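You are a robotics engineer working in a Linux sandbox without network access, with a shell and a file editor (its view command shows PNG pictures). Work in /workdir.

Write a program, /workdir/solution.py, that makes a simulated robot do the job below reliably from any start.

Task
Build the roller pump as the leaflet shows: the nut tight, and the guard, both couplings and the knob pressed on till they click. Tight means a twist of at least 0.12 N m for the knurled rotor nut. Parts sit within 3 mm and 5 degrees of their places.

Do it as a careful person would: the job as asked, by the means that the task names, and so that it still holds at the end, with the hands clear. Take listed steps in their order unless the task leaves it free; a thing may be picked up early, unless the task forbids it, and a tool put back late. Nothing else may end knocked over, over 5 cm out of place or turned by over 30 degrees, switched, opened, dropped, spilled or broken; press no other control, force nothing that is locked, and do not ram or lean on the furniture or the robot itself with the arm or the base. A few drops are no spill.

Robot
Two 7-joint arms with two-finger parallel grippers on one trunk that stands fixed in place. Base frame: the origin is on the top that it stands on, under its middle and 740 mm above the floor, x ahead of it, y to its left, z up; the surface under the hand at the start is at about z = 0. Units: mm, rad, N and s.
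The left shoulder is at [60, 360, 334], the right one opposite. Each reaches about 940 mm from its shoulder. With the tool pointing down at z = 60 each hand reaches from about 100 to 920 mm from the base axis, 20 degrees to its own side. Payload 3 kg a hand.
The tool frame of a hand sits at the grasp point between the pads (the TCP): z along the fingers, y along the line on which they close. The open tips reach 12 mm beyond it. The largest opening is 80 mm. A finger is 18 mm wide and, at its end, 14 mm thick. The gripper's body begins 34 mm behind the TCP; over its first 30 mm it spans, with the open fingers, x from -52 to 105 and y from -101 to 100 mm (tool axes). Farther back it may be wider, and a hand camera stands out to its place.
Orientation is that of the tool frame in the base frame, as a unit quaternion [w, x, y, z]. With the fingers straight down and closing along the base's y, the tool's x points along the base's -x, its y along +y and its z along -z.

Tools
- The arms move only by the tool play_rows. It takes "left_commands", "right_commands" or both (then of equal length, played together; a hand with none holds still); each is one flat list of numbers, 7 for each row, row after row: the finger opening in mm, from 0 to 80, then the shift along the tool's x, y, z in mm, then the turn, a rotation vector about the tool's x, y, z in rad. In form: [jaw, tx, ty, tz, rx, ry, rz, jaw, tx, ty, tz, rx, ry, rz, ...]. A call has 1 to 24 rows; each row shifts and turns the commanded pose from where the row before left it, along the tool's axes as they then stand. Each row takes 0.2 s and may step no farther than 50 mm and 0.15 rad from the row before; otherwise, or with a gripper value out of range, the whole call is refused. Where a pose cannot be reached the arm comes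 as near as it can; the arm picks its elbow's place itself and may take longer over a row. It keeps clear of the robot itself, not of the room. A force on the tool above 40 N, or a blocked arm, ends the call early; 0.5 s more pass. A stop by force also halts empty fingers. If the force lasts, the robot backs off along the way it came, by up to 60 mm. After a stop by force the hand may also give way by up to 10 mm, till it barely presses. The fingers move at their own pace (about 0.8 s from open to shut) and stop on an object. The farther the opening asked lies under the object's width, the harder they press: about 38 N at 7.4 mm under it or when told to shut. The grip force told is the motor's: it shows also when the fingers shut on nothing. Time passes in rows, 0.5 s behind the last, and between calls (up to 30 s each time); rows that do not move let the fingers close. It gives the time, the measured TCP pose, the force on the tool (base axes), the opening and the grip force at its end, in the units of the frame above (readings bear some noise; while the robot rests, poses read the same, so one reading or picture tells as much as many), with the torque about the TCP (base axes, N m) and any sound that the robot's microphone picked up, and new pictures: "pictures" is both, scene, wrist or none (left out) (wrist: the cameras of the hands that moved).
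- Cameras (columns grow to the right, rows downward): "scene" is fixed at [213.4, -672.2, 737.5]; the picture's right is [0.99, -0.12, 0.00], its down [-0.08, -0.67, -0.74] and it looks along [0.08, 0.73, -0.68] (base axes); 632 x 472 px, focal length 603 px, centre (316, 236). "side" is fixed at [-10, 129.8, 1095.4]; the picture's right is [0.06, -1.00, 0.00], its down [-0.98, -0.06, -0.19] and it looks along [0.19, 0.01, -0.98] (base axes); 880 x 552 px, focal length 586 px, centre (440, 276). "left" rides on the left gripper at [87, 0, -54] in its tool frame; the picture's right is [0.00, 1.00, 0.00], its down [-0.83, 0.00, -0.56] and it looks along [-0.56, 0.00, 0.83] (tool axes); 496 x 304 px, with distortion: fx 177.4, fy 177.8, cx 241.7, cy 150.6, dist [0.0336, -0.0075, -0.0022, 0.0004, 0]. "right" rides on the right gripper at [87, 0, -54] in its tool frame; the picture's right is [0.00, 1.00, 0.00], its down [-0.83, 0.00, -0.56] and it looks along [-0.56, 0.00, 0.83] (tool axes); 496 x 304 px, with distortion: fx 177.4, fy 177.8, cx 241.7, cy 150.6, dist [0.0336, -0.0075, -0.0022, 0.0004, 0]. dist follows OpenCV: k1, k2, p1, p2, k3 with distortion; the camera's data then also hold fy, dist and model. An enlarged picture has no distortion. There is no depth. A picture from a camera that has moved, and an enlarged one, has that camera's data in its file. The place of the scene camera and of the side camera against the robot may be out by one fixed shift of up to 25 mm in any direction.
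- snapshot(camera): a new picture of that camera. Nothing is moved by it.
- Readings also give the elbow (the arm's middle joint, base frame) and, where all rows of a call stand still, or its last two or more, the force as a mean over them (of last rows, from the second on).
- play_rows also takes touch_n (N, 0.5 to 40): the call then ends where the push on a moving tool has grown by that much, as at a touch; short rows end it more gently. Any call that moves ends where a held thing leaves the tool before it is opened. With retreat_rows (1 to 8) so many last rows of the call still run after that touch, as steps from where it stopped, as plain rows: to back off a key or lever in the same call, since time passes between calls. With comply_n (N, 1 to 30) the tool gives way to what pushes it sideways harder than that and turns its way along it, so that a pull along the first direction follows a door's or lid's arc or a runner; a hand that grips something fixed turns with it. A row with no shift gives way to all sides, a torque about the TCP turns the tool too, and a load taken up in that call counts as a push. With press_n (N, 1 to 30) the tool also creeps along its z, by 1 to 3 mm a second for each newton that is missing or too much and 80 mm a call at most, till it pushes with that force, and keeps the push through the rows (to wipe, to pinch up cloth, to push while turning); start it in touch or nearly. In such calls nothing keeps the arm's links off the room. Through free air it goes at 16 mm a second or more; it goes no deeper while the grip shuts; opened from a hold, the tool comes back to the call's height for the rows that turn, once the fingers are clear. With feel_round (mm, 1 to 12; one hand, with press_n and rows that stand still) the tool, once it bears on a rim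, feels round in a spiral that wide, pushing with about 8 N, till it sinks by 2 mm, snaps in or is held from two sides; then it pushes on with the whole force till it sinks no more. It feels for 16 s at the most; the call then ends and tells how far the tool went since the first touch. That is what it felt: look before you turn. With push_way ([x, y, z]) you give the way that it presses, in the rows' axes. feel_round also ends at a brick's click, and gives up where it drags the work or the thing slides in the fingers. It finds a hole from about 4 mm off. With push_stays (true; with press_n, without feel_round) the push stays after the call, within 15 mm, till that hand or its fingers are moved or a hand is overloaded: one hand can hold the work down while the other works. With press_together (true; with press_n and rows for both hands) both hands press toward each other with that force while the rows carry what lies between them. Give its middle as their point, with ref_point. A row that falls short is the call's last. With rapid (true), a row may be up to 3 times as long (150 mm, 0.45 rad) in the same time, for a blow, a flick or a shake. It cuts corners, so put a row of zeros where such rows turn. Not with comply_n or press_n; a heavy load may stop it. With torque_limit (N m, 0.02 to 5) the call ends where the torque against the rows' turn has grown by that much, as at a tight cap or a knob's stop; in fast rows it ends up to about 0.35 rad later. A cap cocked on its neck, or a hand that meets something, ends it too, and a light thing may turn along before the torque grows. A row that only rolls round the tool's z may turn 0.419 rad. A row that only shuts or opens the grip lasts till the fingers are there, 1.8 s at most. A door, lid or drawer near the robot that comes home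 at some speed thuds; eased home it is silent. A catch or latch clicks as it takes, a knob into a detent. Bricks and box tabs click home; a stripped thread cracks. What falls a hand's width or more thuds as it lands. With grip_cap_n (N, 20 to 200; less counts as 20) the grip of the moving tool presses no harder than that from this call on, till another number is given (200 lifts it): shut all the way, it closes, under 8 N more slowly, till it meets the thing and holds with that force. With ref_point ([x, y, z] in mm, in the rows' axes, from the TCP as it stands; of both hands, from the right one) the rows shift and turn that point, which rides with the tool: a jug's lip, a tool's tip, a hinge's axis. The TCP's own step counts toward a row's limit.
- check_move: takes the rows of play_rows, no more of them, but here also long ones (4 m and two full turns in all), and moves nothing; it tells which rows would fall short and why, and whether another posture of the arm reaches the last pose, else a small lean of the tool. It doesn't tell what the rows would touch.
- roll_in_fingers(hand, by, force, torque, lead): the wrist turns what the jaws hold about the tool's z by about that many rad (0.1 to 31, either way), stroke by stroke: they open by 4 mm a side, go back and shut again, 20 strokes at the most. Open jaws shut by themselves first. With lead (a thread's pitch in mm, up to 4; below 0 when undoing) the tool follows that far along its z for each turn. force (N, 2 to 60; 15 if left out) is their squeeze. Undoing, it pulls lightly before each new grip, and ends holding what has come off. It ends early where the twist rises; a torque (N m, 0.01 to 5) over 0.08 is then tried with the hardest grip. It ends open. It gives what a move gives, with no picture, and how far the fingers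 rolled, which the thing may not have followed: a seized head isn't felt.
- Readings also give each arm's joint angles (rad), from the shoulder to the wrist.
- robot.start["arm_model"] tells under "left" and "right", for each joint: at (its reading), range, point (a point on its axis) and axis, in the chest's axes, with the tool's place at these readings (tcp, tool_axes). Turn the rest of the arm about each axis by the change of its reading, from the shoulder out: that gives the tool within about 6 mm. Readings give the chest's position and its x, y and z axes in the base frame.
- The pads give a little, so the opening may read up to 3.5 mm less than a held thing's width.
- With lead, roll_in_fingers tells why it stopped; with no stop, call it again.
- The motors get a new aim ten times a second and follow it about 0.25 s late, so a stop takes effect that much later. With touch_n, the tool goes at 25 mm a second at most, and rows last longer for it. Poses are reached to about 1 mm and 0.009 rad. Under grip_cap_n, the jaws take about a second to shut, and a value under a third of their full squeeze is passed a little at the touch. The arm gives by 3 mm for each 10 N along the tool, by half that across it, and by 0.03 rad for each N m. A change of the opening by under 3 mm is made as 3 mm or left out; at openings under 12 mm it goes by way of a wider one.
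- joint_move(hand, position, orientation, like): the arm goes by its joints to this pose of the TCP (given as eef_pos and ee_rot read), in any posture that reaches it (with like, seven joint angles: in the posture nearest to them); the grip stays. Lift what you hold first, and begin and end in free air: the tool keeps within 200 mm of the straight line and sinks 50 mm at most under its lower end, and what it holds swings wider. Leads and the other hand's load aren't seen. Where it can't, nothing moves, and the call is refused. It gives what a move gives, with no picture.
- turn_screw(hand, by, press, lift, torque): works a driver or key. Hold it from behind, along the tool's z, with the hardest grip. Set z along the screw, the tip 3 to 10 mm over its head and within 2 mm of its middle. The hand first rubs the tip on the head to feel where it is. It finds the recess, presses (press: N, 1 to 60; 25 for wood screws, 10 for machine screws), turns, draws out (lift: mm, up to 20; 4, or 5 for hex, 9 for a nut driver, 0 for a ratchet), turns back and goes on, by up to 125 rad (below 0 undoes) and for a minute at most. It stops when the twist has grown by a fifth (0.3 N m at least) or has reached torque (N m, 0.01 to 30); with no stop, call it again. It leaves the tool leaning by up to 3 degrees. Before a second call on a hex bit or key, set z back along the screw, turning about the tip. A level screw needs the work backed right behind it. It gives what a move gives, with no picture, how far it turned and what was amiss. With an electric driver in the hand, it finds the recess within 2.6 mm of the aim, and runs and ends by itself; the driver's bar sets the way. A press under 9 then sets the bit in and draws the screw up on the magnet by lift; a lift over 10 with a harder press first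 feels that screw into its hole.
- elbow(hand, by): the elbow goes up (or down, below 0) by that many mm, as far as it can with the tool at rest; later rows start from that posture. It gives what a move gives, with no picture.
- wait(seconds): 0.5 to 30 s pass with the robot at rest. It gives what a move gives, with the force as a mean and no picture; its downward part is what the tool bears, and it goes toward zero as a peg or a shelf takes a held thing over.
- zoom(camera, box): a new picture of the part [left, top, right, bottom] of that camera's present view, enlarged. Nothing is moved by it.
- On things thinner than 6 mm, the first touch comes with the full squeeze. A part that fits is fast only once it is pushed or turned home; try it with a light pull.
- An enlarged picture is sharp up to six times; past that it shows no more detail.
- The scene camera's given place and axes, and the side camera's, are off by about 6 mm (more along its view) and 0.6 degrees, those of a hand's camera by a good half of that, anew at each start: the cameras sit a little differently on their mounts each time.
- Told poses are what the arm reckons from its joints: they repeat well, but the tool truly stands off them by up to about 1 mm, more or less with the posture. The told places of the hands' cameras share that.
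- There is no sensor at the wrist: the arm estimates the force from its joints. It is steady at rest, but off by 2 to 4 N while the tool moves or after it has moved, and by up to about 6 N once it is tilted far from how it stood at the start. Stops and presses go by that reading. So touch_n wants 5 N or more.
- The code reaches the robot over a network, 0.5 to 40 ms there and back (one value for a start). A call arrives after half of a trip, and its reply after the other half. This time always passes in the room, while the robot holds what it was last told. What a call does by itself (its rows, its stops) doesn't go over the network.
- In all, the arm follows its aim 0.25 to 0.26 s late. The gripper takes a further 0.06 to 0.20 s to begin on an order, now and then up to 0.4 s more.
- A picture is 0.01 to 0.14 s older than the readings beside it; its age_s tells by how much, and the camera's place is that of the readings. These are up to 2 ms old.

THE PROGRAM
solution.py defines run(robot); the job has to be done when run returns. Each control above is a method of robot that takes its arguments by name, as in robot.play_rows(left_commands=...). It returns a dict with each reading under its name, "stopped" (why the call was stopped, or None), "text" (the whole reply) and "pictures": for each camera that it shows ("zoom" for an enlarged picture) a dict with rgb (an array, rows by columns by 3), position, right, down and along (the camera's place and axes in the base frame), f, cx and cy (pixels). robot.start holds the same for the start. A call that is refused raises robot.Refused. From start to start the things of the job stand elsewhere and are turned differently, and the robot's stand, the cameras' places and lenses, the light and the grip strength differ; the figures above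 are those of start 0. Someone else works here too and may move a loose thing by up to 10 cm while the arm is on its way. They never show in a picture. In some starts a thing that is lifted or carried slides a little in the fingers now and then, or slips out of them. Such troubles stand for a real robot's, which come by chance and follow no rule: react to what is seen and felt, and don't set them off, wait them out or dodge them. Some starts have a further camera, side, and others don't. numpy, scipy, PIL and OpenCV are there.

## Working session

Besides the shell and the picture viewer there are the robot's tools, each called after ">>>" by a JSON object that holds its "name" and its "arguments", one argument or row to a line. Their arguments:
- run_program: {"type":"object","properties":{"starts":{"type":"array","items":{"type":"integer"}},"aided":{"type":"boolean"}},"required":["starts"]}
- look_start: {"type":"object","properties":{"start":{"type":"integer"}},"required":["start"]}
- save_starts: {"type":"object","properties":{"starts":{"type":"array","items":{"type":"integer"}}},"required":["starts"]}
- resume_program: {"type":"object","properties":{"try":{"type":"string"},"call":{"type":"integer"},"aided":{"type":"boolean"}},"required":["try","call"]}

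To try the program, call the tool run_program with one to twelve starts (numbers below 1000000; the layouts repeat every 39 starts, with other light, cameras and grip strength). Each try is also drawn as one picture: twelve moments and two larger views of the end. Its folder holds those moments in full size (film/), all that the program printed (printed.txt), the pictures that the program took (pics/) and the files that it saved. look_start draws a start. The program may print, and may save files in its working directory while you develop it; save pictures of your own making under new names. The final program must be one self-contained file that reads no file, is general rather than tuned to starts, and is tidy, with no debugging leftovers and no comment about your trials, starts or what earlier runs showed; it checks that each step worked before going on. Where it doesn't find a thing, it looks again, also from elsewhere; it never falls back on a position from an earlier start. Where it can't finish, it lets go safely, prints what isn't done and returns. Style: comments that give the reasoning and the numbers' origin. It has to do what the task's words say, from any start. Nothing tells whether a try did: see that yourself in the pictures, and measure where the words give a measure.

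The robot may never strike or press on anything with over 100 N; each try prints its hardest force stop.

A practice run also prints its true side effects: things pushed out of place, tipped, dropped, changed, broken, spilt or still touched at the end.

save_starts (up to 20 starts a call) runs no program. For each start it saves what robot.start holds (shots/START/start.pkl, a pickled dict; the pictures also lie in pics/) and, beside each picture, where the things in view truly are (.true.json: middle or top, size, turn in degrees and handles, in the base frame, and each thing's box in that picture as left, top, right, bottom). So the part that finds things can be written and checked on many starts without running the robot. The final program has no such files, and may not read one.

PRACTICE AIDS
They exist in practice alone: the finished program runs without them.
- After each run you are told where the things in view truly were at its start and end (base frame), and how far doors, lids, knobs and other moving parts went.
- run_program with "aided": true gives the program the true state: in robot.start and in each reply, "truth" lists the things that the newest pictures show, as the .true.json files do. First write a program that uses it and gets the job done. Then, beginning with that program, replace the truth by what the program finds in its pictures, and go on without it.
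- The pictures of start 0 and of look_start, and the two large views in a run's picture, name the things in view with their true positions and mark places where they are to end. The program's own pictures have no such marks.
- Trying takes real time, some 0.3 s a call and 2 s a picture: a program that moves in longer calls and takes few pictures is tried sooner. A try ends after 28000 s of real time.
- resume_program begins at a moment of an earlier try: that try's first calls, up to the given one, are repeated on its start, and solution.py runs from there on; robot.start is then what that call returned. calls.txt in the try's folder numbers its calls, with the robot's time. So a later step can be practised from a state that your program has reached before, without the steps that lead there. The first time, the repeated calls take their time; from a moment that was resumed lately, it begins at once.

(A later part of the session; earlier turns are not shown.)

```bash
cd /workdir && cat src/90_fitting.py src/50_finding.py
```

```text
# ---------------------------------------------------------------------------------------------
# Setting a part on the pump
# ---------------------------------------------------------------------------------------------

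@dataclass(eq=False)
class Step:
    kind: Kind
    host: Kind  # the part that it goes on
    seat: tuple  # where it ends, in the host's frame
    gates: tuple  # heights over the seat at which it has to be in line with a pin or a rim
    clicks: bool = False


# In the leaflet's order.
STEPS = [Step(rotor, base, (0, 0, 1.5), (46.7, 23.5)),
         *(Step(roller, rotor, (*pin, 8), (24.7,)) for pin in PINS),
         Step(plate, rotor, (0, 0, 26.6), (20.1, 6.1)),
         Step(nut, plate, (0, 0, 8), (12.1,)),
         Step(cassette, base, (0, 0, 0), (50, 6)),
         Step(guard, cassette, (0, 0, 34.5), (5,), True),
         Step(knob, base, (*KNOB_SHAFT, 2), (11.5,), True),
         Step(outlet, cassette, (*PORTS[outlet.name], 40.4), (8.4,), True),
         Step(inlet, cassette, (*PORTS[inlet.name], 40.4), (8.4,), True)]
OVER_GATE = 18.0  # a carry ends this far up, in case the part has slid down in the fingers
FIRM = 31.0  # N: a push fit takes up to 30, and the next millimetre still stays under the stop at 40
TWIST = 0.2  # N m for the nut: the 0.12 asked for, and a margin for the wrist's estimate


def refit(solids, place, view, freedom, jumps, scene, about=None):
    """Fit a shape that is most likely where it was, but may have made one of the jumps."""
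    near = fit(solids, place, [view], freedom, 1.5, scene, about)
    far = best_of(solids, place, jumps, view, 0.5, scene)
    far = fit(solids, far, [view], freedom, 1.5, scene, about)
    scores = [support(solids, each, [view], scene) for each in (near, far)]
    return (far, scores[1]) if scores[1] > scores[0] + 0.1 else (near, scores[0])


class Fitting:
    """The carried part on its way from over the pump to its seat."""

    def __init__(self, job, step):
        self.job, self.step, self.kind = job, step, step.kind
        self.plan, self.arm = job.carried, job.carried.arm
        self.host = job.part_of_pump(step.host)
        self.host_place = job.base[self.arm] @ self.host.place
        self.seat = inverse(self.host_place) @ self.plan.goal
        self.tight = self.arm.clicked = False

    def over(self, height):
        return shift(z=height) @ self.host_place @ self.seat

    @property
    def height(self):
        """How far the part is over its seat, if it hasn't moved in the fingers."""
        return (inverse(self.over(0)) @ self.arm.tool @ self.arm.hold)[2, 3]

    @property
    def fast(self):
        return self.arm.clicked if self.step.clicks else self.tight or self.kind is not nut

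    def measure(self):
        """See in one picture how the part sits in the fingers and how its host stands."""
        arm, kind, host = self.arm, self.kind, self.host.kind
        TAG[0] = 'gate ' + kind.name; STATE['place'] = self.host_place; STATE['hold'] = arm.hold  #DEV
        view = arm.look(np.vstack([apply(arm.tool @ arm.hold, 1.15 * kind.hull),
                                   ball(self.over(0)[:3, 3], 30)]))
        others = self.job.scene(arm, self.host)
        # One picture tells distance poorly, so the part is taken to slide only by its weight:
        # downwards, and round the line between the pads.
        pads = view.tool @ shift(z=3)
        jumps = [shift(z=-drop) @ pads @ turn(y=swing) @ inverse(pads)
                 for drop in np.arange(-2, 12, 0.5) for swing in np.arange(-0.3, 0.31, 0.02)]
        held, score = refit(kind.solids, view.tool @ arm.hold, view, (0.4, 0.3, 0.4, 0.005, 0.01, 0.005),
                            jumps, [*others, (host.solids, self.host_place)], pads)
        others.append((kind.solids, held))
        # The rotor has some play on its shaft, and the plate turns with it.
        play = 0.1 if host in (rotor, plate) else 0.005
        jumps = [self.host_place @ turn(z=yaw) @ inverse(self.host_place)
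                 for yaw in np.linspace(-2 * play, 2 * play, 21)]
        seen, host_score = refit(host.solids, self.host_place, view, (0.7, 0.7, 0.3, 0, 0, play / 2), jumps, others)
        note('  measure', round(self.height, 1), 'held', (inverse(view.tool) @ held)[:3, 3] - arm.hold[:3, 3], np.degrees(rotation_vector(inverse(view.tool) @ held @ inverse(arm.hold)))[1], score, 'host', seen[:3, 3] - self.host_place[:3, 3], np.degrees(heading(inverse(self.host_place) @ seen)), host_score)  #DEV
        if score < 0.3:
            raise Mishap(f"the {kind.name} sits badly in the fingers")
        arm.hold, self.host_place = inverse(view.tool) @ held, seen

    def pass_gate(self, gate):
        """Bring the part's hole over the pin, or its rim over the other, and a little way down."""
        for _ in range(3):
            self.job.lower(self.over(gate + 6), 4)
            self.measure()
            self.job.lower(self.over(gate + 2.5), 2)
            self.job.lower(self.over(max(gate - 5, 0)), 1.5)
            note('  passed', gate, (inverse(self.over(0)) @ self.arm.tool @ self.arm.hold)[:3, 3], self.arm.force)  #DEV
            if self.step.clicks:  # a push fit rubs from the start, so only force shows that it's on
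                self.arm.push(FIRM)
            elif self.height > gate - 2:
                self.arm.feel_for_hole()
            if self.arm.clicked or self.height < gate - 2:
                return
        raise Mishap(f"the {self.kind.name} did not go on")

    def insert(self):
        self.measure()
        for gate in self.step.gates:
            self.pass_gate(gate)
        if self.kind is plate:
            # The rotor's play is nearly the 5 degrees allowed, so the plate turns it to the middle.
            askew = wrap(heading(inverse(self.job.base[self.arm]) @ self.host_place), QUARTER)
            self.host_place = self.host_place @ turn(z=-askew)
        if not self.arm.clicked:
            self.fasten()

    def fasten(self):
        """Push the part home. The nut is run down its thread till the wrist feels it tight."""
        arm = self.arm
        self.job.lower(self.over(0), 2)
        arm.push(FIRM if self.step.clicks else TOUCH)
        note('  pressed', (inverse(self.over(0)) @ arm.tool @ arm.hold)[:3, 3], arm.force)  #DEV
        for _ in range(6 if self.kind is nut else 0):  # its 6 turns take three of these calls
            arm.roll(25, TWIST)
            note('  rolled', (inverse(self.over(0)) @ arm.tool @ arm.hold)[:3, 3], arm.width, arm.reply[arm.side + '_moment'])  #DEV
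            self.tight = "torque asked" in (arm.reply["stopped"] or "")
            if self.tight:
                break

    def inspect(self):
        """See how far over its seat the part is, if need be from other sides too."""
        def seen_in(view):
            return refit(kind.solids, self.over(0), view, freedom, jumps, self.job.scene(arm))

        arm, kind = self.arm, self.kind
        freedom = 0.3, 0.3, 2, 0, 0, 0.05 if kind.period else 0
        jumps = [shift(z=z) for z in np.arange(-3, self.step.gates[0], 0.5)]
        TAG[0] = 'check ' + kind.name; STATE['place'] = self.over(0)  #DEV
        place, score = seen_in(arm.look(ball(self.over(kind.height / 2)[:3, 3], kind.radius + 20)))
        note('  check', (inverse(self.over(0)) @ place)[:3, 3], score, self.fast)  #DEV
        if score < 0.45:
            views = self.job.circle(arm, self.over(0)[:3, 3], kind.radius + 20, 3)
            place, score = max(map(seen_in, views), key=lambda seen: seen[1], default=(None, 0))
            note('  check again', score)  #DEV
        if score < 0.45:
            self.job.loose = []
            raise Mishap(f"the {kind.name} is not on its seat")
        return (inverse(self.over(0)) @ place)[2, 3]

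    def regrip(self, height):
        """Take hold again of a part that is on its pin, at that height, but isn't home."""
        arm, grip = self.arm, self.plan.grip
        take = self.over(height) @ grip.tool
        if (not self.job.go(arm, shift(z=35) @ take, jaw=grip.width + RELEASE + 2)
                or arm.ease(take) and not arm.is_at(take, 2)):
            self.job.loose = []
            raise Mishap(f"the {self.kind.name} could not be taken hold of again")
        arm.set_jaw(0)
        arm.hold, self.job.carried = inverse(grip.tool), self.plan

    def run(self):
        job, kind = self.job, self.kind
        if not job.carry(self.over(self.step.gates[0] + OVER_GATE)):
            raise Mishap(f"the {kind.name} could not be carried to its place")
        try:
            self.insert()
        except Mishap:
            if job.carried:  # else it has slipped, and may well have fallen on to its pin
                raise
        for tries_left in (2, 1, 0):
            job.let_go()
            height = self.inspect()
            if height < 2.5 and self.fast:
                break
            if not tries_left:
                job.loose = []
                raise Mishap(f"the {kind.name} would not go home")
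            print(f"The {kind.name} is not home yet.")
            self.regrip(height)
            self.fasten()
        if self.host.kind is rotor:
            self.host.place = inverse(job.base[self.arm]) @ self.host_place
        job.built.append(Thing(kind, self.host.place @ self.seat))

# ---------------------------------------------------------------------------------------------
# Finding things: patches of colour say where to look, the outline says what is there
# ---------------------------------------------------------------------------------------------

WORK_AREA = np.array([[-40.0, -640.0], [660.0, 640.0]])  # what lies beyond is out of reach

# Hue (degrees), its tolerance and least strength, in log colour ratios against the table's wood.
# Taking them against the wood cancels the camera's colour cast and exposure.
HUES = {"red": (5, 22, 0.25), "orange": (-42, 24, 0.25), "yellow": (-90, 22, 0.25),
        "teal": (168, 26, 0.22), "blue": (120, 22, 0.42)}


def shows(view, points, scene=()):
    """Which of the points lie in the picture, with nothing known in front of them."""
    seen = view.holds(view.project(points)) & (view.depth(points) > 20)
    seen[seen] = ~hidden_by([*scene, *view.scene], points[seen], view.eye)
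    return seen


def colours(view, scene=()):
    """For each colour name, a picture that is 1 where the view has that colour."""
    red, green, blue = cv2.split(np.log(cv2.GaussianBlur(np.float32(view.rgb), (0, 0), 0.8) + 8))
    tones = np.dstack([green, red - green, blue - green])
    table = grid(*WORK_AREA, 12, 0).reshape(-1, 3)
    table = table[shows(view, table, scene)]
    wood = view.sample(tones, view.project(table)[None])[0] if len(table) > 9 else tones[::9, ::9]
    light, warm, cool = cv2.split(tones - np.median(wood.reshape(-1, 3), 0))
    hue, strength = np.degrees(np.arctan2(cool, warm)), np.hypot(warm, cool)
    masks = {name: (np.abs(wrap(hue - middle, 360)) < tolerance) & (strength > least)
             for name, (middle, tolerance, least) in HUES.items()}
    masks["dark"] = (light < -0.5) & (strength < 0.42) & (cool > -0.03)
    # Wood is warm, so whatever has no colour of its own looks bluish beside it.
    masks["grey"] = masks["dark"] | (np.abs(hue - 115) < 35) & (strength > 0.065) & (strength < 0.42)
    masks["not wood"] = masks["dark"] | (strength > 0.09)
    return {name: np.float32(mask) for name, mask in masks.items()}


def patches(view, mask, band):
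    """Middles of the patches in a mask that fill the band and stand free of their surroundings."""
    inner, outer, height = band
    corners = view.on_level(view.size * [[0, 0], [0, 1], [1, 0], [1, 1]], height)[:, :2]
    low, high = np.maximum(corners.min(0), WORK_AREA[0]), np.minimum(corners.max(0), WORK_AREA[1])
    if (high - low < 4).any():
        return []
    points = grid(low, high, 2, height)
    pixels = view.project(points)
    flat = view.sample(mask, pixels) * view.holds(pixels)
    distance = norm(grid([-outer - 9] * 2, [outer + 9] * 2, 2, 0))
    inside = (distance >= inner) & (distance <= outer)
    beside = (distance <= outer + 9) & ((distance < inner - 3) | (distance > outer + 3))
    merit = cv2.filter2D(flat, -1, np.float32(inside / inside.sum() - beside / beside.sum()))
    merit = cv2.GaussianBlur(merit, (0, 0), 1)
    peaks = (merit > 0.15) & (merit == cv2.dilate(merit, np.ones((int(outer) | 1,) * 2)))
    return points[peaks][np.argsort(-merit[peaks])] - height * UP


def filled(view, mask, kind, places):
    """For each pose of the part, the share of it that falls on the mask."""
    pixels = view.project(apply_each(places, kind.cloud))
    return (view.sample(mask, pixels) * view.holds(pixels)).mean(1)


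def settle(kind, place, view, reach, scene=()):
    """Fit a part that may slide and turn on the level face it rests on; returns a Thing."""
    place = slide(kind.solids, place, view, reach, scene)
    pivot = shift(*apply(place, [0, 0, kind.height / 2]))
    turns = kind.period or Thing(kind, place).lying
    freedom = 3, 3, 0, 0, 0, 0.15 if turns else 0
    reach = 2 + kind.radius / 25 if turns else 0.6
    place = fit(kind.solids, place, [view], freedom, reach, scene, about=pivot)
    return Thing(kind, place, support(kind.solids, place, [view], scene))


def recognise(kind, view, masks, spot, scene=()):
    """The part of this kind that best explains the patch at the spot, or None."""
    # Blurred by a millimetre, a patch is filled best by a pose that is centred on it.
    mask, found = cv2.GaussianBlur(masks[kind.colour], (0, 0), view.focal / view.depth(spot)), []
    for rest in kind.rests:
        period = WHOLE if Thing(kind, rest).lying else kind.period
        yaws = np.arange(0, period, 0.1) if period else [0]
        slack = max(4, kind.radius / 8)
        spots = (spot + grid([-slack] * 2, [slack] * 2, slack / 3, 0)).reshape(-1, 3)
        places = np.array([turn(z=yaw) @ rest for yaw in yaws])[:, None].repeat(len(spots), 1)
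        places[..., :3, 3] += spots
        places = places.reshape(-1, 4, 4)
        shares = filled(view, mask, kind, places)
        if shares.max() > 0.2:
            thing = settle(kind, places[shares.argmax()], view, slack, scene)
            thing.score *= 0.7 + 0.3 * view.holds(view.project(apply(thing.place, kind.cloud))).mean()
            thing.score *= 1 if rest is kind.rests[0] else 0.8  # in doubt, it rests as usual
            found.append(thing)
    return max(found, key=lambda thing: thing.score, default=None)


def sightings(kinds, views, scene=()):
    """All parts of these kinds that the views may show on the table, some of them doubtful.

    Big parts come first, so that their ports and pins aren't taken for small parts.
    """
    masks, scene, found = [colours(view, scene) for view in views], list(scene), []
    for kind in sorted(kinds, key=lambda kind: -kind.radius):
        seen = []
        for view, mask in zip(views, masks):
            spots = np.reshape(patches(view, mask[kind.colour], kind.band), (-1, 3))
            hidden = hidden_by([*scene, *view.scene], spots + kind.band[2] * UP, view.eye)
            seen += [recognise(kind, view, mask, spot, scene) for spot in spots[~hidden][:10]]
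        seen = distinct(thing for thing in seen
                        if thing and thing.score > 0.4 and gap(scene, thing.middle) > 6)
        if kind.radius > 30 and seen and seen[0].score > 0.6:
            seen = seen[:1]  # there is only one of each of the big parts
            scene.append((kind.solids, seen[0].place))
        found += seen
    return distinct(found)


def distinct(things):
    """The best of those sightings that would stand in each other's place."""
    kept = []
    for thing in sorted(things, key=lambda thing: -thing.score):
        if all(norm(thing.middle - other.middle) > 15 for other in kept):
            kept.append(thing)
    return kept


# A leaflet is an A3 sheet that leans back by 138 mm over its height of 265 mm. Its frame lies in
# the middle of its lower edge, with x up the face and z out of it. It slides at a touch too light
# to be felt, so its solid is 6 mm too big all round, which is how well it is located.
LEAFLET = [block(155, 216, -90, 6, at=(150, 0))]
LEAFLET_LEAN = turn(y=-np.arctan2(265, 138))


def find_leaflets(views):
    """Poses of the leaflets: 420 mm of lower edge, with paper behind it and wood before it."""
    across = np.arange(-200, 201, 20)
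    paper = apply(LEAFLET_LEAN, [(x, y, 0) for x in (5, 14) for y in across])
    front = [(x, y, 0) for x in (-14, -5) for y in across]
    ends = apply(LEAFLET_LEAN, [(x, side * y, 0) for x in (4, 9) for y in (220, 235, 250)
                                for side in (-1, 1)])
    points = grid((250, -1200), (800, 1200), 4, 0)
    votes = np.zeros(points.shape[:2], np.float32)
    for view in views:
        seen = shows(view, points.reshape(-1, 3)).reshape(votes.shape)
        votes += (2 * view.sample(colours(view)["not wood"], view.project(points)) - 1) * seen
    votes = np.clip(votes, -1, 1)
    merits, yaws = [], np.arange(-0.3, 0.31, 0.03)
    for yaw in yaws:
        kernel = np.zeros((141, 141), np.float32)
        for probes, weight in ((paper, 0.5), (front, -0.35), (ends, -0.15)):
            cells = np.round(apply(turn(z=yaw), probes) / 4).astype(int) + 70
            np.add.at(kernel, (cells[:, 1], cells[:, 0]), weight / len(cells))
        merits.append(cv2.filter2D(votes, -1, kernel, borderType=cv2.BORDER_CONSTANT))
    merits, found = np.array(merits) * (np.abs(points[..., 0] - 490) < 120), []
    while merits.max() > 0.45:
        k, row, column = np.unravel_index(merits.argmax(), merits.shape)
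        found.append(upright(*points[row, column], yaws[k]) @ LEAFLET_LEAN)
        merits[:, max(row - 90, 0):row + 90] = 0
    return found


def wall(leaflets):
    """The wall behind the table: beyond the leaflets' props, which are 200 mm deep."""
    x = max((place[0, 3] + 200 for place in leaflets), default=620)
    return [block(500, 2000, 0, 2000)], shift(x + 500)


# What stands of the robot itself on the table: the camera mast, and each arm's foot and column.
FOOT = [block(80, 80, 0, 15, at=(-80, 0)), block(22, 95, 0, 15, corner=15),
        block(75, 60, 0, 110, corner=30, at=(-75, 0)), post(76, 0, 100), post(60, 100, 334)]
ROBOT = [([post(52, 0, 70), block(85, 30, 60, 105, at=(-12, 0))], pose()),
         ([post(24, 0, 900)], shift(z=100) @ turn(y=-0.2)),
         (FOOT, shift(60, 360)), (FOOT, shift(60, -360))]
```

```bash
cd /workdir && cat src/20_shapes.py src/30_parts.py && cat dev/dump.py dev/resume.py dev/offline.py dev/mock.py dev/build.py dev/lib.py dev/sub.py dev/x_plans.py dev/fk.py
```

```text
# ---------------------------------------------------------------------------------------------
# Shapes: every solid is a profile swept round a point (a turned part) or round a rectangle
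# ---------------------------------------------------------------------------------------------

SKIN = 0.7  # how far under its surface the points lie that stand for a solid


class Solid:
    """A profile of (distance from the core, height) corners, swept round the core rectangle.

    The profile runs anticlockwise: out along the bottom, up the outside, in along the top and,
    if it is hollow, down the bore. `lines` are the corners that show as a line even where
    they are not on the outline. A solid that isn't `drawn` only hides what is behind it.
    """

    def __init__(self, profile, at=(0, 0), core=(0, 0), lines=(), drawn=True, opaque=True):
        self.profile = np.array(profile, float)
        self.at, self.core = np.array(at, float), np.array(core, float)
        self.lines, self.drawn, self.opaque = lines, drawn, opaque
        step = np.roll(self.profile, -1, 0) - self.profile
        self.normals = np.stack([step[:, 1], -step[:, 0]], 1) / norm(step)[:, None]
        self.bore, self.radius = self.profile[:, 0].min() or -np.inf, self.profile[:, 0].max()
        self.low, self.high = self.profile[:, 1].min(), self.profile[:, 1].max()
        # The section as a 0.1 mm grid, worn down by 0.2 mm so that no edge hides itself.
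        cells = np.round((self.profile - [0, self.low]) * 10 + 4).astype(np.int32)
        cells[cells[:, 0] == 4, 0] = 0
        self.section = np.zeros(cells.max(0)[::-1] + 5, np.uint8)
        cv2.fillPoly(self.section, [cells], 1)
        self.section = cv2.erode(self.section, np.ones((5, 5), np.uint8)).astype(bool)

    def outward(self, points):
        """Level distance of points from the core."""
        return norm(np.maximum(np.abs(points[..., :2] - self.at) - self.core, 0))

    def distance(self, points):
        """Distance of points from the solid, taken as a plain tube; 0 or less inside."""
        outward = self.outward(points)
        beside = np.maximum(outward - self.radius, self.bore - outward)
        over = np.maximum(points[..., 2] - self.high, self.low - points[..., 2])
        outside = np.hypot(np.maximum(beside, 0), np.maximum(over, 0))
        return outside + np.minimum(np.maximum(beside, over), 0)

    def hides(self, points, eye):
        """Which of the points lie behind this solid, seen from the eye."""
        ray = eye - points
        ray[np.abs(ray) < 1e-9] = 1e-9
        low = np.append(self.at - self.core - self.radius, self.low)
        high = np.append(self.at + self.core + self.radius, self.high)
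        first, second = (low - points) / ray, (high - points) / ray
        enter = np.maximum(np.minimum(first, second).max(1), 0)
        leave = np.minimum(np.maximum(first, second).min(1), 1)
        hidden = enter < leave
        if hidden.any():
            along = np.linspace(enter[hidden], leave[hidden], 40).T[..., None]
            probes = points[hidden, None] + along * ray[hidden, None]
            rows = np.clip((probes[..., 2] - self.low) * 10 + 4.5, 0, len(self.section) - 1)
            columns = np.minimum(self.outward(probes) * 10 + 4.5, self.section.shape[1] - 1)
            hidden[hidden] = self.section[rows.astype(int), columns.astype(int)].any(1)
        return hidden

    def rim(self, distance, spacing):
        """Points and outward directions round the core, at that distance from it."""
        count = max(2 if self.core.any() else 3, int(distance * np.pi / 2 / spacing + 0.5))
        angle = (np.arange(4 * count) + 0.5) * np.pi / 2 / count
        out = [np.stack([np.cos(angle), np.sin(angle)], 1)]
        feet = [np.sign(out[0]) * self.core]
        for axis in (0, 1):
            count = int(2 * self.core[axis] / spacing)
            for side in (-1, 1):
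                foot, way = np.zeros((count, 2)), np.zeros((count, 2))
                foot[:, axis] = ((np.arange(count) + 0.5) * 2 / max(count, 1) - 1) * self.core[axis]
                foot[:, 1 - axis], way[:, 1 - axis] = side * self.core[1 - axis], side
                feet.append(foot)
                out.append(way)
        out = np.vstack(out)
        return self.at + np.vstack(feet) + distance * out, out

    def filling(self):
        """Points just under the solid's outside, which show how far its patch should reach."""
        spacing = max(3.0, (self.radius + self.core.max()) / 8)
        level = self.rim(self.radius - SKIN, spacing)[0]
        heights = np.linspace(self.low + SKIN, self.high - SKIN, 3)
        return np.vstack([np.column_stack([level, np.full(len(level), z)]) for z in heights])

    def edges(self, eye, spacing):
        """Points and tangents of the lines that the eye would see, if nothing were in the way."""
        def facing(points, out, normal):
            ray = eye - points
            return normal[0] * (ray[:, :2] * out).sum(1) + normal[1] * ray[:, 2] > 0

        found = []
        angle = (np.arange(120) + 0.5) * np.pi / 60
        around = np.stack([np.cos(angle), np.sin(angle)], 1)
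        feet = self.at + np.sign(around) * self.core
        for i, (distance, height) in enumerate(self.profile):
            before, after = self.normals[i - 1], self.normals[i]
            if distance > 0:
                level, out = self.rim(distance, spacing)
                points = np.column_stack([level, np.full(len(level), height)])
                one, other = facing(points, out, before), facing(points, out, after)
                convex = before[0] * after[1] - before[1] * after[0] > 0
                keep = one | other if i in self.lines else (one != other) & convex
                tangents = np.column_stack([-out[:, 1], out[:, 0], np.zeros(len(out))])
                found.append((points[keep], tangents[keep], i, out[keep]))  #DEV found.append((points[keep], tangents[keep]))
            end = self.profile[(i + 1) % len(self.profile)]
            count = int((end[1] - height) / spacing)
            if after[0] > 0 and count > 0:
                starts = np.column_stack([feet + distance * around, np.full(120, height)])
                ends = np.column_stack([feet + end[0] * around, np.full(120, end[1])])
                seen = facing(starts, around, after)
                for k in np.flatnonzero(seen != np.roll(seen, 1)):
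                    way = ends[k] - starts[k]
                    points = starts[k] + np.outer((np.arange(count) + 0.5) / count, way)
                    found.append((points, np.tile(way / norm(way), (count, 1)), i + 0.5, np.tile(around[k], (count, 1))))  #DEV found.append((points, np.tile(way / norm(way), (count, 1))))
        return found


def post(radius, low, high, bevel=0.0, **options):
    """A solid cylinder, or with `core` a box, with a bevel round its top."""
    top = [(radius, high - bevel), (radius - bevel, high)] if bevel else [(radius, high)]
    return Solid([(0, low), (radius, low), *top, (0, high)], **options)


def block(half_x, half_y, low, high, corner=0.5, **options):
    return post(corner, low, high, core=(half_x - corner, half_y - corner), **options)


def tube(inner, outer, low, high, **options):
    return Solid([(inner, low), (outer, low), (outer, high), (inner, high)], **options)


def mark(radius, height, **options):
    """A line on a level face: the rim of a hole or of a patch of colour."""
    profile = [(0, height - 0.2), (radius - 0.2, height - 0.2), (radius, height), (0, height)]
    return Solid(profile, lines=(2,), opaque=False, **options)


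def hidden_by(scene, points, eye):
    """Which of the points (base frame) a scene, a list of (solids, pose), hides from the eye."""
    hidden = np.zeros(len(points), bool)
    for solids, place in scene:
        back = inverse(place)
        local, local_eye = apply(back, points), apply(back, eye)
        for solid in solids:
            if solid.opaque:
                hidden |= solid.hides(local, local_eye)
    return hidden




def gap(scene, points):
    """Distance of each point (base frame) from the nearest solid of a scene."""
    nearest = np.full(points.shape[:-1], np.inf)
    for solids, place in scene:
        local = apply(inverse(place), points)
        for solid in solids:
            nearest = np.minimum(nearest, solid.distance(local))
    return nearest

# ---------------------------------------------------------------------------------------------
# The pump. Sizes are the parts' own, in mm; each frame lies in the middle of the part's foot.
# ---------------------------------------------------------------------------------------------

PINS = [(17, 17), (-17, 17), (-17, -17), (17, -17)]
PORTS = {"inlet coupling": (61.2, -15.5), "outlet coupling": (61.2, 15.5)}
KNOB_SHAFT = (94.0, -36.0)
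DECK = 46.0  # height of the base's top; the base's frame lies on it, x towards the lugs

RING = Solid([(38.4, 0), (42, 0), (42, 4.4), (41.4, 5), (39, 5), (38.4, 4.4)])
LUGS = [block(7.8, 2.3, 0, 6, corner=1, at=(62, side * 29.05)) for side in (-1, 1)]
SHAFT = [block(3.9, 3.9, 0, 25), post(3, 25, 48.2, bevel=1.2)]
BOX = [block(90, 56, -DECK, 0, corner=3, at=(22, 0), drawn=False),
       block(114, 14, -DECK, 10 - DECK, at=(22, 0), drawn=False)]  # and its two bolted tabs
DIAL = [post(5.8, 0, 2.2, bevel=0.4, at=KNOB_SHAFT), post(3, 2.2, 13.5, bevel=1.2, at=KNOB_SHAFT)]
BASE = [RING, *LUGS, *SHAFT, *DIAL, *BOX]

ROTOR = [block(24, 24, 0, 8, corner=7, lines=(2,)), block(6.9, 6.9, 8, 26.6, lines=(2,)),
         *(post(2.9, 8, 32.7, bevel=1.2, at=pin) for pin in PINS)]
ROLLER = [Solid([(3.2, 0), (9.5, 0), (10, 0.5), (10, 17.5), (9.5, 18), (4.3, 18), (3.2, 16.9)],
                lines=(3, 4, 5, 6))]
PLATE = [block(24, 24, 0, 8, corner=7, lines=(2,)),
         *(mark(3.65, 8, at=at) for at in [(0, 0), *PINS])]
NUT = [Solid([(0, 0), (7, 0), (7, 3.7), (12.05, 3.7), (12.05, 14), (0, 14)], lines=(4,)),
       mark(3.4, 14)]
CASSETTE = [tube(42.9, 48, 0, 39.5, lines=(2, 3)),
            block(13.8, 25.9, 0, 39, corner=1, at=(60, 0), lines=(2,)),
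            *(post(10, 39, 40.4, at=port, lines=(2,)) for port in PORTS.values()),
            *(post(4, 40.4, 48.8, bevel=1.2, at=port) for port in PORTS.values())]
# The guard is clear; only a band round its rim and a ring round its handle show.
GUARD = [post(48, 0, 7.4, drawn=False, opaque=False), tube(45.8, 48, 5.7, 7.4),
         post(18, 7.4, 23.4, drawn=False, opaque=False), tube(16.5, 18, 21.7, 22.7)]
KNOB = [post(13.1, 0, 17.4, bevel=1.4), mark(10, 17.5)]
COUPLING = [post(8.45, 0, 13, lines=(1, 2)),
            Solid([(0, 13), (2.9, 13), (2.9, 18), (4, 18), (2.9, 23), (4, 23), (2.8, 29), (0, 29)],
                  lines=(3, 5, 6))]


@dataclass(eq=False)
class Kind:
    """What is known of a part before it is seen."""
    name: str
    solids: list
    colour: str
    band: tuple  # inner and outer radius and height of the patch of that colour, seen from above
    period: float  # the turn about its z after which it looks the same; 0 if it is round
    leans: tuple = (0,)  # how far it is tipped in each way that it can rest, the usual one first
    tinted: int = 2  # how many of its solids, from the first on, have the colour

    def __post_init__(self):
        self.height = max(solid.high for solid in self.solids)
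        self.radius = max(norm(solid.at) + norm(solid.core) + solid.radius for solid in self.solids)
        self.cloud = np.vstack([solid.filling() for solid in self.solids[:self.tinted]])
        self.hull = np.vstack([solid.filling() for solid in self.solids
                               if solid.high - solid.low > SKIN])
        self.rests = [self.resting(turn(y=angle)) for angle in self.leans]

    def resting(self, turned):
        """The part's pose if, so turned, it lies on the table with its middle over the origin."""
        x, y, _ = apply(turned, (0, 0, self.cloud[:, 2].mean()))
        return shift(-x, -y, SKIN - apply(turned, self.hull)[:, 2].min()) @ turned


@dataclass(eq=False)
class Thing:
    """A part where it was seen, with the share of its outline that the picture bore out."""
    kind: Kind
    place: np.ndarray
    score: float = 1.0

    @property
    def middle(self):
        return apply(self.place, [0, 0, self.kind.height / 2])

    @property
    def lying(self):
        return 0.5 < lean(self.place) < 2.6


QUARTER, HALF, WHOLE = np.pi / 2, np.pi, 2 * np.pi
base = Kind("pump base", BASE, "dark", (38, 43, DECK + 3), WHOLE, tinted=3)
# On its side, the rotor rests on an edge of its plate and on the tips of two pins.
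rotor = Kind("rotor", ROTOR, "orange", (0, 24, 7), QUARTER, (0, QUARTER + 0.17, HALF))
roller = Kind("roller", ROLLER, "grey", (0, 11, 14), 0, (0, QUARTER), tinted=1)
plate = Kind("plate", PLATE, "yellow", (0, 24, 6), QUARTER, (0, QUARTER), tinted=1)
nut = Kind("nut", NUT, "dark", (0, 12, 10), 0, (0, QUARTER, HALF), tinted=1)
cassette = Kind("cassette", CASSETTE, "teal", (38, 52, 30), WHOLE)
guard = Kind("guard", GUARD, "grey", (0, 47, 8), 0, tinted=1)
knob = Kind("knob", KNOB, "grey", (0, 13, 12), 0, (0, QUARTER, HALF), tinted=1)
inlet = Kind("inlet coupling", COUPLING, "blue", (0, 10, 9), 0, (QUARTER, 0))
outlet = Kind("outlet coupling", COUPLING, "red", (0, 10, 9), 0, (QUARTER, 0))
import pickle, time, os
np.set_printoptions(precision=2, suppress=True, linewidth=200)
_DUMPS = [0]; TAG = ['']; _T0 = time.time(); STATE = {}
def DUMP(arm, view, picture, **extra):
    _DUMPS[0] += 1
    pickle.dump(dict(picture=picture, tool=view.tool, mount=arm.camera.mount, told=arm.camera.told, side=arm.side, width=arm.width, tag=TAG[0], joints=arm.joints, **STATE, **extra), open(f'v{_DUMPS[0]:03d}.pkl', 'wb'))
    view.number = _DUMPS[0]
def note(*args):
    args = [f'{a:.2f}' if isinstance(a, float) else a for a in args]
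    with open('log.txt', 'a') as f: print(f'[{time.time() - _T0:.0f}s v{_DUMPS[0]}]', *args, file=f)
def SHORT(text):
    return ' | '.join(l.strip() for l in text.split('\n') if l.strip() and not l.startswith(('left_', 'right_', 'chest', 'clock')))[:420]
import re as _re
def SHORT(text):
    text = _re.sub(r"(left|right) joints allow a turn[^\n]*", '', text)
    text = _re.sub(r"stops so far[^\n]*", '', text)
    text = _re.sub(r"; the commanded pose [^\n]*", '', text).replace('the force on the tool changed by as much as was asked', 'touch').replace('stopped in row', 'stop')
    return ' | '.join(l.strip() for l in text.split('\n') if l.strip() and not l.startswith(('left_', 'right_', 'chest', 'clock')))[:300]
class Proxy:
    def __init__(self, robot):
        self._robot, self.calls, self.start, self.Refused = robot, 0, robot.start, robot.Refused
    def __getattr__(self, name):
        def call(**kw):
            self.calls += 1
            reply = getattr(self._robot, name)(**kw)
            text = SHORT(reply['text'])
            if name not in ('zoom', 'check_move', 'snapshot') and text:
                side = kw.get('hand') or ('left' if 'left_commands' in kw else 'right')
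                note(f'    #{self.calls}', name, reply.get(side + '_eef_pos'), text)
            if name not in ('zoom', 'check_move', 'snapshot'):
                side = kw.get('hand') or ('left' if 'left_commands' in kw else 'right')
                rows = np.reshape(kw.get(side + '_commands', [0] * 7), (-1, 7))
                with open('trace.txt', 'a') as f: print(self.calls, name[:4], side[0], len(rows), rows[:, 1:4].sum(0), reply[side + '_eef_pos'], 'F', reply.get(side + '_mean force', reply[side + '_force']), 'w', reply[side + '_gripper_width'], rows[-1, 0].round(1), 'q', np.round(reply[side + '_joint angles'], 2), text[:90], file=f)
            if name == 'check_move' and STATE.get('why') and 'fall short' in text: note('    check', text)
            return reply
        return call
def CHECKPOINT(job, k):
    things = lambda ts: [(t.kind.name, t.place, t.score) for t in ts]
    state = dict(calls=job.robot.calls, k=k, fixed=[p for _, p in job.fixed[1:]], base=[job.base[a] for a in job.arms], loose=things(job.loose), built=things(job.built), bare=job.bare, busy=job.busy and job.busy.side,
                 arms=[dict(mount=a.camera.mount, told=a.camera.told, aim=a.aim, jaw=a.jaw) for a in job.arms], start=job.robot.start and {
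                     **{n: v for n, v in job.robot.start.items() if n != 'pictures'}, 'pictures': {s: {**job.robot.start['pictures'][s], 'rgb': np.zeros((304, 496, 0))} for s in ('left', 'right')}})
    pickle.dump(state, open(f'state{k:02d}.pkl', 'wb'))
def RESTORE(robot, blob):
    import base64
    state = pickle.loads(base64.b64decode(blob)); proxy = Proxy(robot); proxy.start = state['start']; proxy.calls = state['calls']
    job = Job(proxy); kinds = {k.name: k for k in [base, *PARTS]}
    reply = proxy.wait(seconds=0.5)
    job.fixed = [wall(state['fixed'])] + [(LEAFLET, p) for p in state['fixed']]
    job.loose, job.built = ([Thing(kinds[n], p, s) for n, p, s in state[key]] for key in ('loose', 'built'))
    for arm, b, a in zip(job.arms, state['base'], state['arms']):
        job.base[arm] = b; arm.note(reply); arm.camera.mount, arm.camera.told, arm.aim, arm.jaw = a['mount'], a['told'], a['aim'], a['jaw']
    job.errand = job.arms[0], job.arms[0].aim; job.bare = state.get('bare'); job.busy = next((a for a in job.arms if a.side == state.get('busy')), None)
    return job, state['k']
"""resume.py RUN STEP [extra run file]: build solution.py to go on from that step; prints the call number."""
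import sys, pickle, base64, subprocess
run, k = sys.argv[1], int(sys.argv[2])
blob = open(f'/workdir/runs/{run}/state{k:02d}.pkl', 'rb').read()
open('/tmp/_resume.py', 'w').write(f'BLOB = {base64.b64encode(blob)!r}\n' + '''
def run(robot):
    job, k = RESTORE(robot, BLOB)
    try:
        for j in range(k, len(STEPS)):
            CHECKPOINT(job, j)
            job.carry_out(STEPS[j])
    except Unfinished as reason:
        print(reason)
    job.use(None)
    for arm in job.arms: arm.swing(looking_down(arm, LOOKOUTS[0]))
''')
subprocess.run(['python3', '/workdir/dev/build.py', 'dev', '/tmp/_resume.py', *sys.argv[3:]])
print('try', run, 'call', pickle.loads(blob)['calls'])
"""exec: a Job from the truth of a start, with a robot that reaches everything."""
exec(open('/workdir/dev/lib.py').read())
from mock import Mock
NAMES = {'pump rotor': rotor, 'nylon roller': roller, 'rotor plate': plate, 'knurled rotor nut': nut, 'hose cassette': cassette, 'rotor guard': guard,
         'speed knob': knob, 'inlet coupling': inlet, 'outlet coupling': outlet}
def true_things(start):
    out = []
    for th in truth(start):
        k = NAMES.get(th['name'])
        if not k: continue
        x, y, z = th['centre']; p = upright(x, y, 0, np.radians(th['yaw']))
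        if k is cassette: p = p @ shift(-13)
        if k in (inlet, outlet): p = p @ shift(-4.5) @ k.rests[0]
        out.append(Thing(k, p))
    return out
def true_leaflets(start):
    return [(LEAFLET, upright(*th['centre'][:2], 0, np.radians(th['yaw'] + 90)) @ shift(-96) @ LEAFLET_LEAN) for th in truth(start) if 'leaflet' in th['name']]
def restore(run, k):
    state = pickle.load(open(f'/workdir/runs/{run}/state{k:02d}.pkl', 'rb')); job = Job(Mock(int(run.split('start')[1]) % 39)); kinds = {k.name: k for k in [base, *PARTS]}
    job.fixed = [wall(state['fixed'])] + [(LEAFLET, p) for p in state['fixed']]
    job.loose, job.built = ([Thing(kinds[n], p, s) for n, p, s in state[key]] for key in ('loose', 'built'))
    for arm, b, a in zip(job.arms, state['base'], state['arms']):
        job.base[arm] = b; arm.camera.mount, arm.camera.told, arm.aim, arm.jaw = a['mount'], a['told'], a['aim'], a['jaw']
    job.bare = state.get('bare')
    return job
"""Smoke test: perfect motion, blank pictures."""
import pickle, numpy as np, runpy, os, sys, tempfile
from scipy.spatial.transform import Rotation as Rot
class Refused(Exception): pass
class Mock:
    Refused=Refused
    def __init__(s,n=0):
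        s.start=pickle.load(open(f'/workdir/shots/{n}/start.pkl','rb')); s.st={k:v for k,v in s.start.items() if k!='pictures'}; s.n=0
        import json; s.start['truth']=json.load(open(f'/workdir/shots/{n}/pics/000_side.true.json'))['things']
    def R(s,h): w,x,y,z=s.st[h+'_ee_rot']; return Rot.from_quat([x,y,z,w]).as_matrix()
    def play_rows(s,pictures='none',**kw):
        s.n+=1
        for h in('left','right'):
            if h+'_commands' in kw:
                rows=np.reshape(kw[h+'_commands'],(-1,7)); assert 1<=len(rows)<=24
                p=np.array(s.st[h+'_eef_pos']); R=s.R(h)
                for r in rows:
                    assert np.linalg.norm(r[1:4])<=50 and (np.linalg.norm(r[4:])<=0.15 or abs(r[4])+abs(r[5])<1e-9 and abs(r[6])<=0.419) and 0<=r[0]<=80,r
                    p=p+R@r[1:4]; R=R@Rot.from_rotvec(r[4:]).as_matrix()
                q=Rot.from_matrix(R).as_quat(); s.st[h+'_eef_pos']=list(p); s.st[h+'_ee_rot']=[q[3],*q[:3]]; s.st[h+'_gripper_width']=rows[-1,0]
        return dict(s.st,pictures={},text='',stopped=None)
    def check_move(s,**kw): return dict(text='every row is in reach')
    def joint_move(s,**kw): return dict(s.st,pictures={},text='',stopped=None)
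    def wait(s,**kw): return dict(s.st,pictures={},text='',stopped=None)
    def zoom(s,camera,box):
        assert 0<=box[0]<box[2]<=496 and 0<=box[1]<box[3]<=304,box
        R=s.R(camera); k=496/(box[2]-box[0])
        return dict(text='',pictures=dict(zoom=dict(rgb=np.random.randint(100,104,(305,496,3)).astype(np.uint8),position=s.st[camera+'_eef_pos']+R@[87,0,-54],right=R@[0,1,0],down=R@[-.827,0,-.562],along=R@[-.562,0,.827],f=177*k,cx=(242-box[0])*k,cy=(151-box[1])*k)))
if __name__=='__main__':
    g=runpy.run_path('/workdir/solution.py'); os.chdir(tempfile.mkdtemp()); m=Mock(int(sys.argv[1]) if sys.argv[1:] else 0); g['run'](m); print('mock ok',m.n)
"""build.py final | build.py dev [extra files...] -> solution.py"""
import sys, glob, re
mode=sys.argv[1]; out=''
for f in sorted(glob.glob('/workdir/src/*.py')):
    for line in open(f):
        if '#DEV' in line:
            code,repl=line.split('#DEV',1); ind=re.match(r' *',code).group()
            if mode=='final' or repl.strip():
                if repl.strip(): out+=ind+repl.strip()+'\n'
                continue
        out+=line
if mode!='final':
    for f in ['/workdir/dev/dump.py']+sys.argv[2:]: out+='\n'+open(f).read()
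open('/workdir/solution.py','w').write(out.rstrip('\n')+'\n')
import symtable, builtins, ast
top=symtable.symtable(out,'solution.py','exec'); known={s.get_name() for s in top.get_symbols() if s.is_assigned() or s.is_imported() or s.is_namespace()}|set(dir(builtins))
used=set()
def walk(t):
    for s in t.get_symbols():
        if s.is_referenced() and (t is top or s.is_global()):
            used.add(s.get_name())
            if s.get_name() not in known: print('UNDEFINED',s.get_name(),'in',t.get_name())
    for c in t.get_children(): walk(c)
walk(top)
tree=ast.parse(out); attrs={n.attr for n in ast.walk(tree) if isinstance(n,ast.Attribute) and isinstance(n.ctx,ast.Load)}
defs={n.name for n in ast.walk(tree) if isinstance(n,ast.FunctionDef)}|{n.attr for n in ast.walk(tree) if isinstance(n,ast.Attribute) and isinstance(n.ctx,ast.Store)}|{n.target.id for n in ast.walk(tree) if isinstance(n,ast.AnnAssign)}
for n in ast.walk(tree):
    if isinstance(n,ast.Attribute) and isinstance(n.value,ast.Name) and n.value.id in('self','arm','bench','view','kind','thing') and n.attr not in defs: print('NO ATTRIBUTE',n.value.id,n.attr,n.lineno)
if mode=='final':
    print('unused:',sorted((known-set(dir(builtins))-used-{'run'})|{d for d in defs if d not in attrs and d not in used and not d.startswith('__') and d!='run'}))
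    print('long lines:',[i+1 for i,l in enumerate(out.split('\n')) if len(l)>100], 'lines',out.count('\n'))
"""Loads the program's own code for offline use, plus helpers."""
import sys, glob, pickle, json, os, time, subprocess
import numpy as np, cv2
np.set_printoptions(precision=2, suppress=True, linewidth=200)
sys.path.insert(0, '/workdir/dev')
from mont import mont
_src = ''
import re
for _f in sorted(glob.glob('/workdir/src/*.py')):
    _t = ''
    for _l in open(_f):
        if '#DEV' in _l:
            _c, _r = _l.split('#DEV', 1)
            _l = re.match(r' *', _c).group() + (_r.strip() or 'pass') + '\n'
        _t += _l
    exec(compile(_t, _f, 'exec'))
class Cam: pass
def load(path, camera=None):
    d = pickle.load(open(path, 'rb'))
    if camera is None:
        camera = Cam(); camera.mount = d['mount'].copy(); camera.told = d['told']
    v = View(d['picture'], d['tool'], camera, [(fingers(d['width']), d['tool'])]); v.d = d; v.path = path
    return v
def loadrun(run, tag=None, side=None):
    out = []
    for p in sorted(glob.glob(f'/workdir/runs/{run}/v*.pkl')):
        v = load(p)
        if (tag is None or tag in v.d['tag']) and side in (None, v.d['side']): out.append(v)
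    return out
def truth(start):
    things = {}
    for p in glob.glob(f'/workdir/shots/{start % 39}/pics/*.true.json'):
        for th in json.load(open(p))['things']: things[(th['name'], tuple(th['centre']))] = th
    return list(things.values())
def bgr(v): return v.rgb[:, :, ::-1].copy()
def draw(v, solids, place, im=None, scene=(), colour=(0, 255, 0), scale=1):
    if im is None:
        im = bgr(v)
        if scale != 1: im = cv2.resize(im, None, fx=scale, fy=scale, interpolation=cv2.INTER_CUBIC)
    P, _ = v.edges(solids, place, scene)
    for u in (v.project(P) + 0.5) * scale - 0.5: cv2.circle(im, tuple(np.round(u * 16).astype(int)), 10, colour, -1, cv2.LINE_AA, 4)
    return im
def sub(p,a,b):
    p='/workdir/src/'+p if '/' not in p else p
    s=open(p).read(); assert s.count(a)==1,(p,a,s.count(a)); open(p,'w').write(s.replace(a,b))
def cut(p,a,b,new):
    p='/workdir/src/'+p if '/' not in p else p
    s=open(p).read(); i=s.index(a); j=s.index(b,i) if b else len(s); open(p,'w').write(s[:i]+new+s[j:])
def plan_layouts(job, which):
    for arm in job.arms: arm.swing(parking(arm))
    kinds = {k.name: k for k in PARTS}; global note
    real, last = note, []
    note = lambda *a: (last.append(a), real(*a) if 'refused' in a[0] else 0)
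    P = job.floor.reshape(-1, 3)
    job.bare = np.minimum(gap(ROBOT, P + 4 * UP), 300).reshape(job.floor.shape[:2])
    class Done(Exception): pass
    for s in which:
        things, leaflets, (x, y) = LAYOUTS[s]
        job.loose = [Thing(kinds[n], np.array(p)) for n, p in things]; job.fixed = [wall(np.array(leaflets))] + [(LEAFLET, np.array(p)) for p in leaflets]
        job.base = {a: upright(x, y, 46, -np.pi / 2) for a in job.arms}; job.built = [Thing(base, pose())]; line = []
        for step in STEPS:
            cands = [t for t in job.loose if t.kind is step.kind]
            if cands:
                thing = cands[0]; t0 = time.time(); where = f'{step.kind.name[:3]}({thing.middle[0]:.0f},{thing.middle[1]:.0f})'
                if not job.direct_plan(thing, step):
                    def pick(plan): raise Done(plan)
                    job.pick = pick
                    try: job.fetch(thing)
                    except Done as d:
                        p = d.args[0]; tilt = np.arcsin((thing.place @ p.grip.tool)[2, 0])
                        line.append(f'{where} {p.arm.side[0]} w{p.grip.width:.0f}{"R" * p.grip.rough} t{tilt:.2f} g{p.grip.cost:.1f} k{last[-1][2]}' + ' TIP' * bool(abs(lean(p.goal) - lean(thing.place)) > 0.5))
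                    except Mishap: line.append(f'{where} FAIL {last[-1][1]}')
                job.loose.remove(thing)
            job.built.append(Thing(step.kind, job.part_of_pump(step.host).place @ shift(*step.seat)))
        real(s, '; '.join(line))
def run(robot):
    job = Job(Proxy(robot))
    k = [425, 644, 616, 621].index(int(robot.start['left_eef_pos'][0]))
    plan_layouts(job, STATE.get('which', range(39))[k::STATE.get('ways', 4)])
import pickle, numpy as np
from scipy.spatial.transform import Rotation as Rot
np.set_printoptions(precision=2, suppress=True, linewidth=200)
S0=pickle.load(open('/workdir/shots/0/start.pkl','rb'))
def fk(side,q,S=S0):
    m=S['arm_model'][side]; T=np.eye(4); T[:3,3]=S['chest position']; pts=[]
    for a,p,at,v in zip(m['axis'],m['point'],m['at'],q):
        pts.append(T[:3,:3]@p+T[:3,3])
        R=Rot.from_rotvec(np.array(a)/np.linalg.norm(a)*(v-at)).as_matrix(); M=np.eye(4); M[:3,:3]=R; M[:3,3]=p-R@p; T=T@M
    tool=np.eye(4); tool[:3,:3]=np.array(m['tool_axes']).T; tool[:3,3]=m['tcp']
    return np.array(pts), T@tool
```

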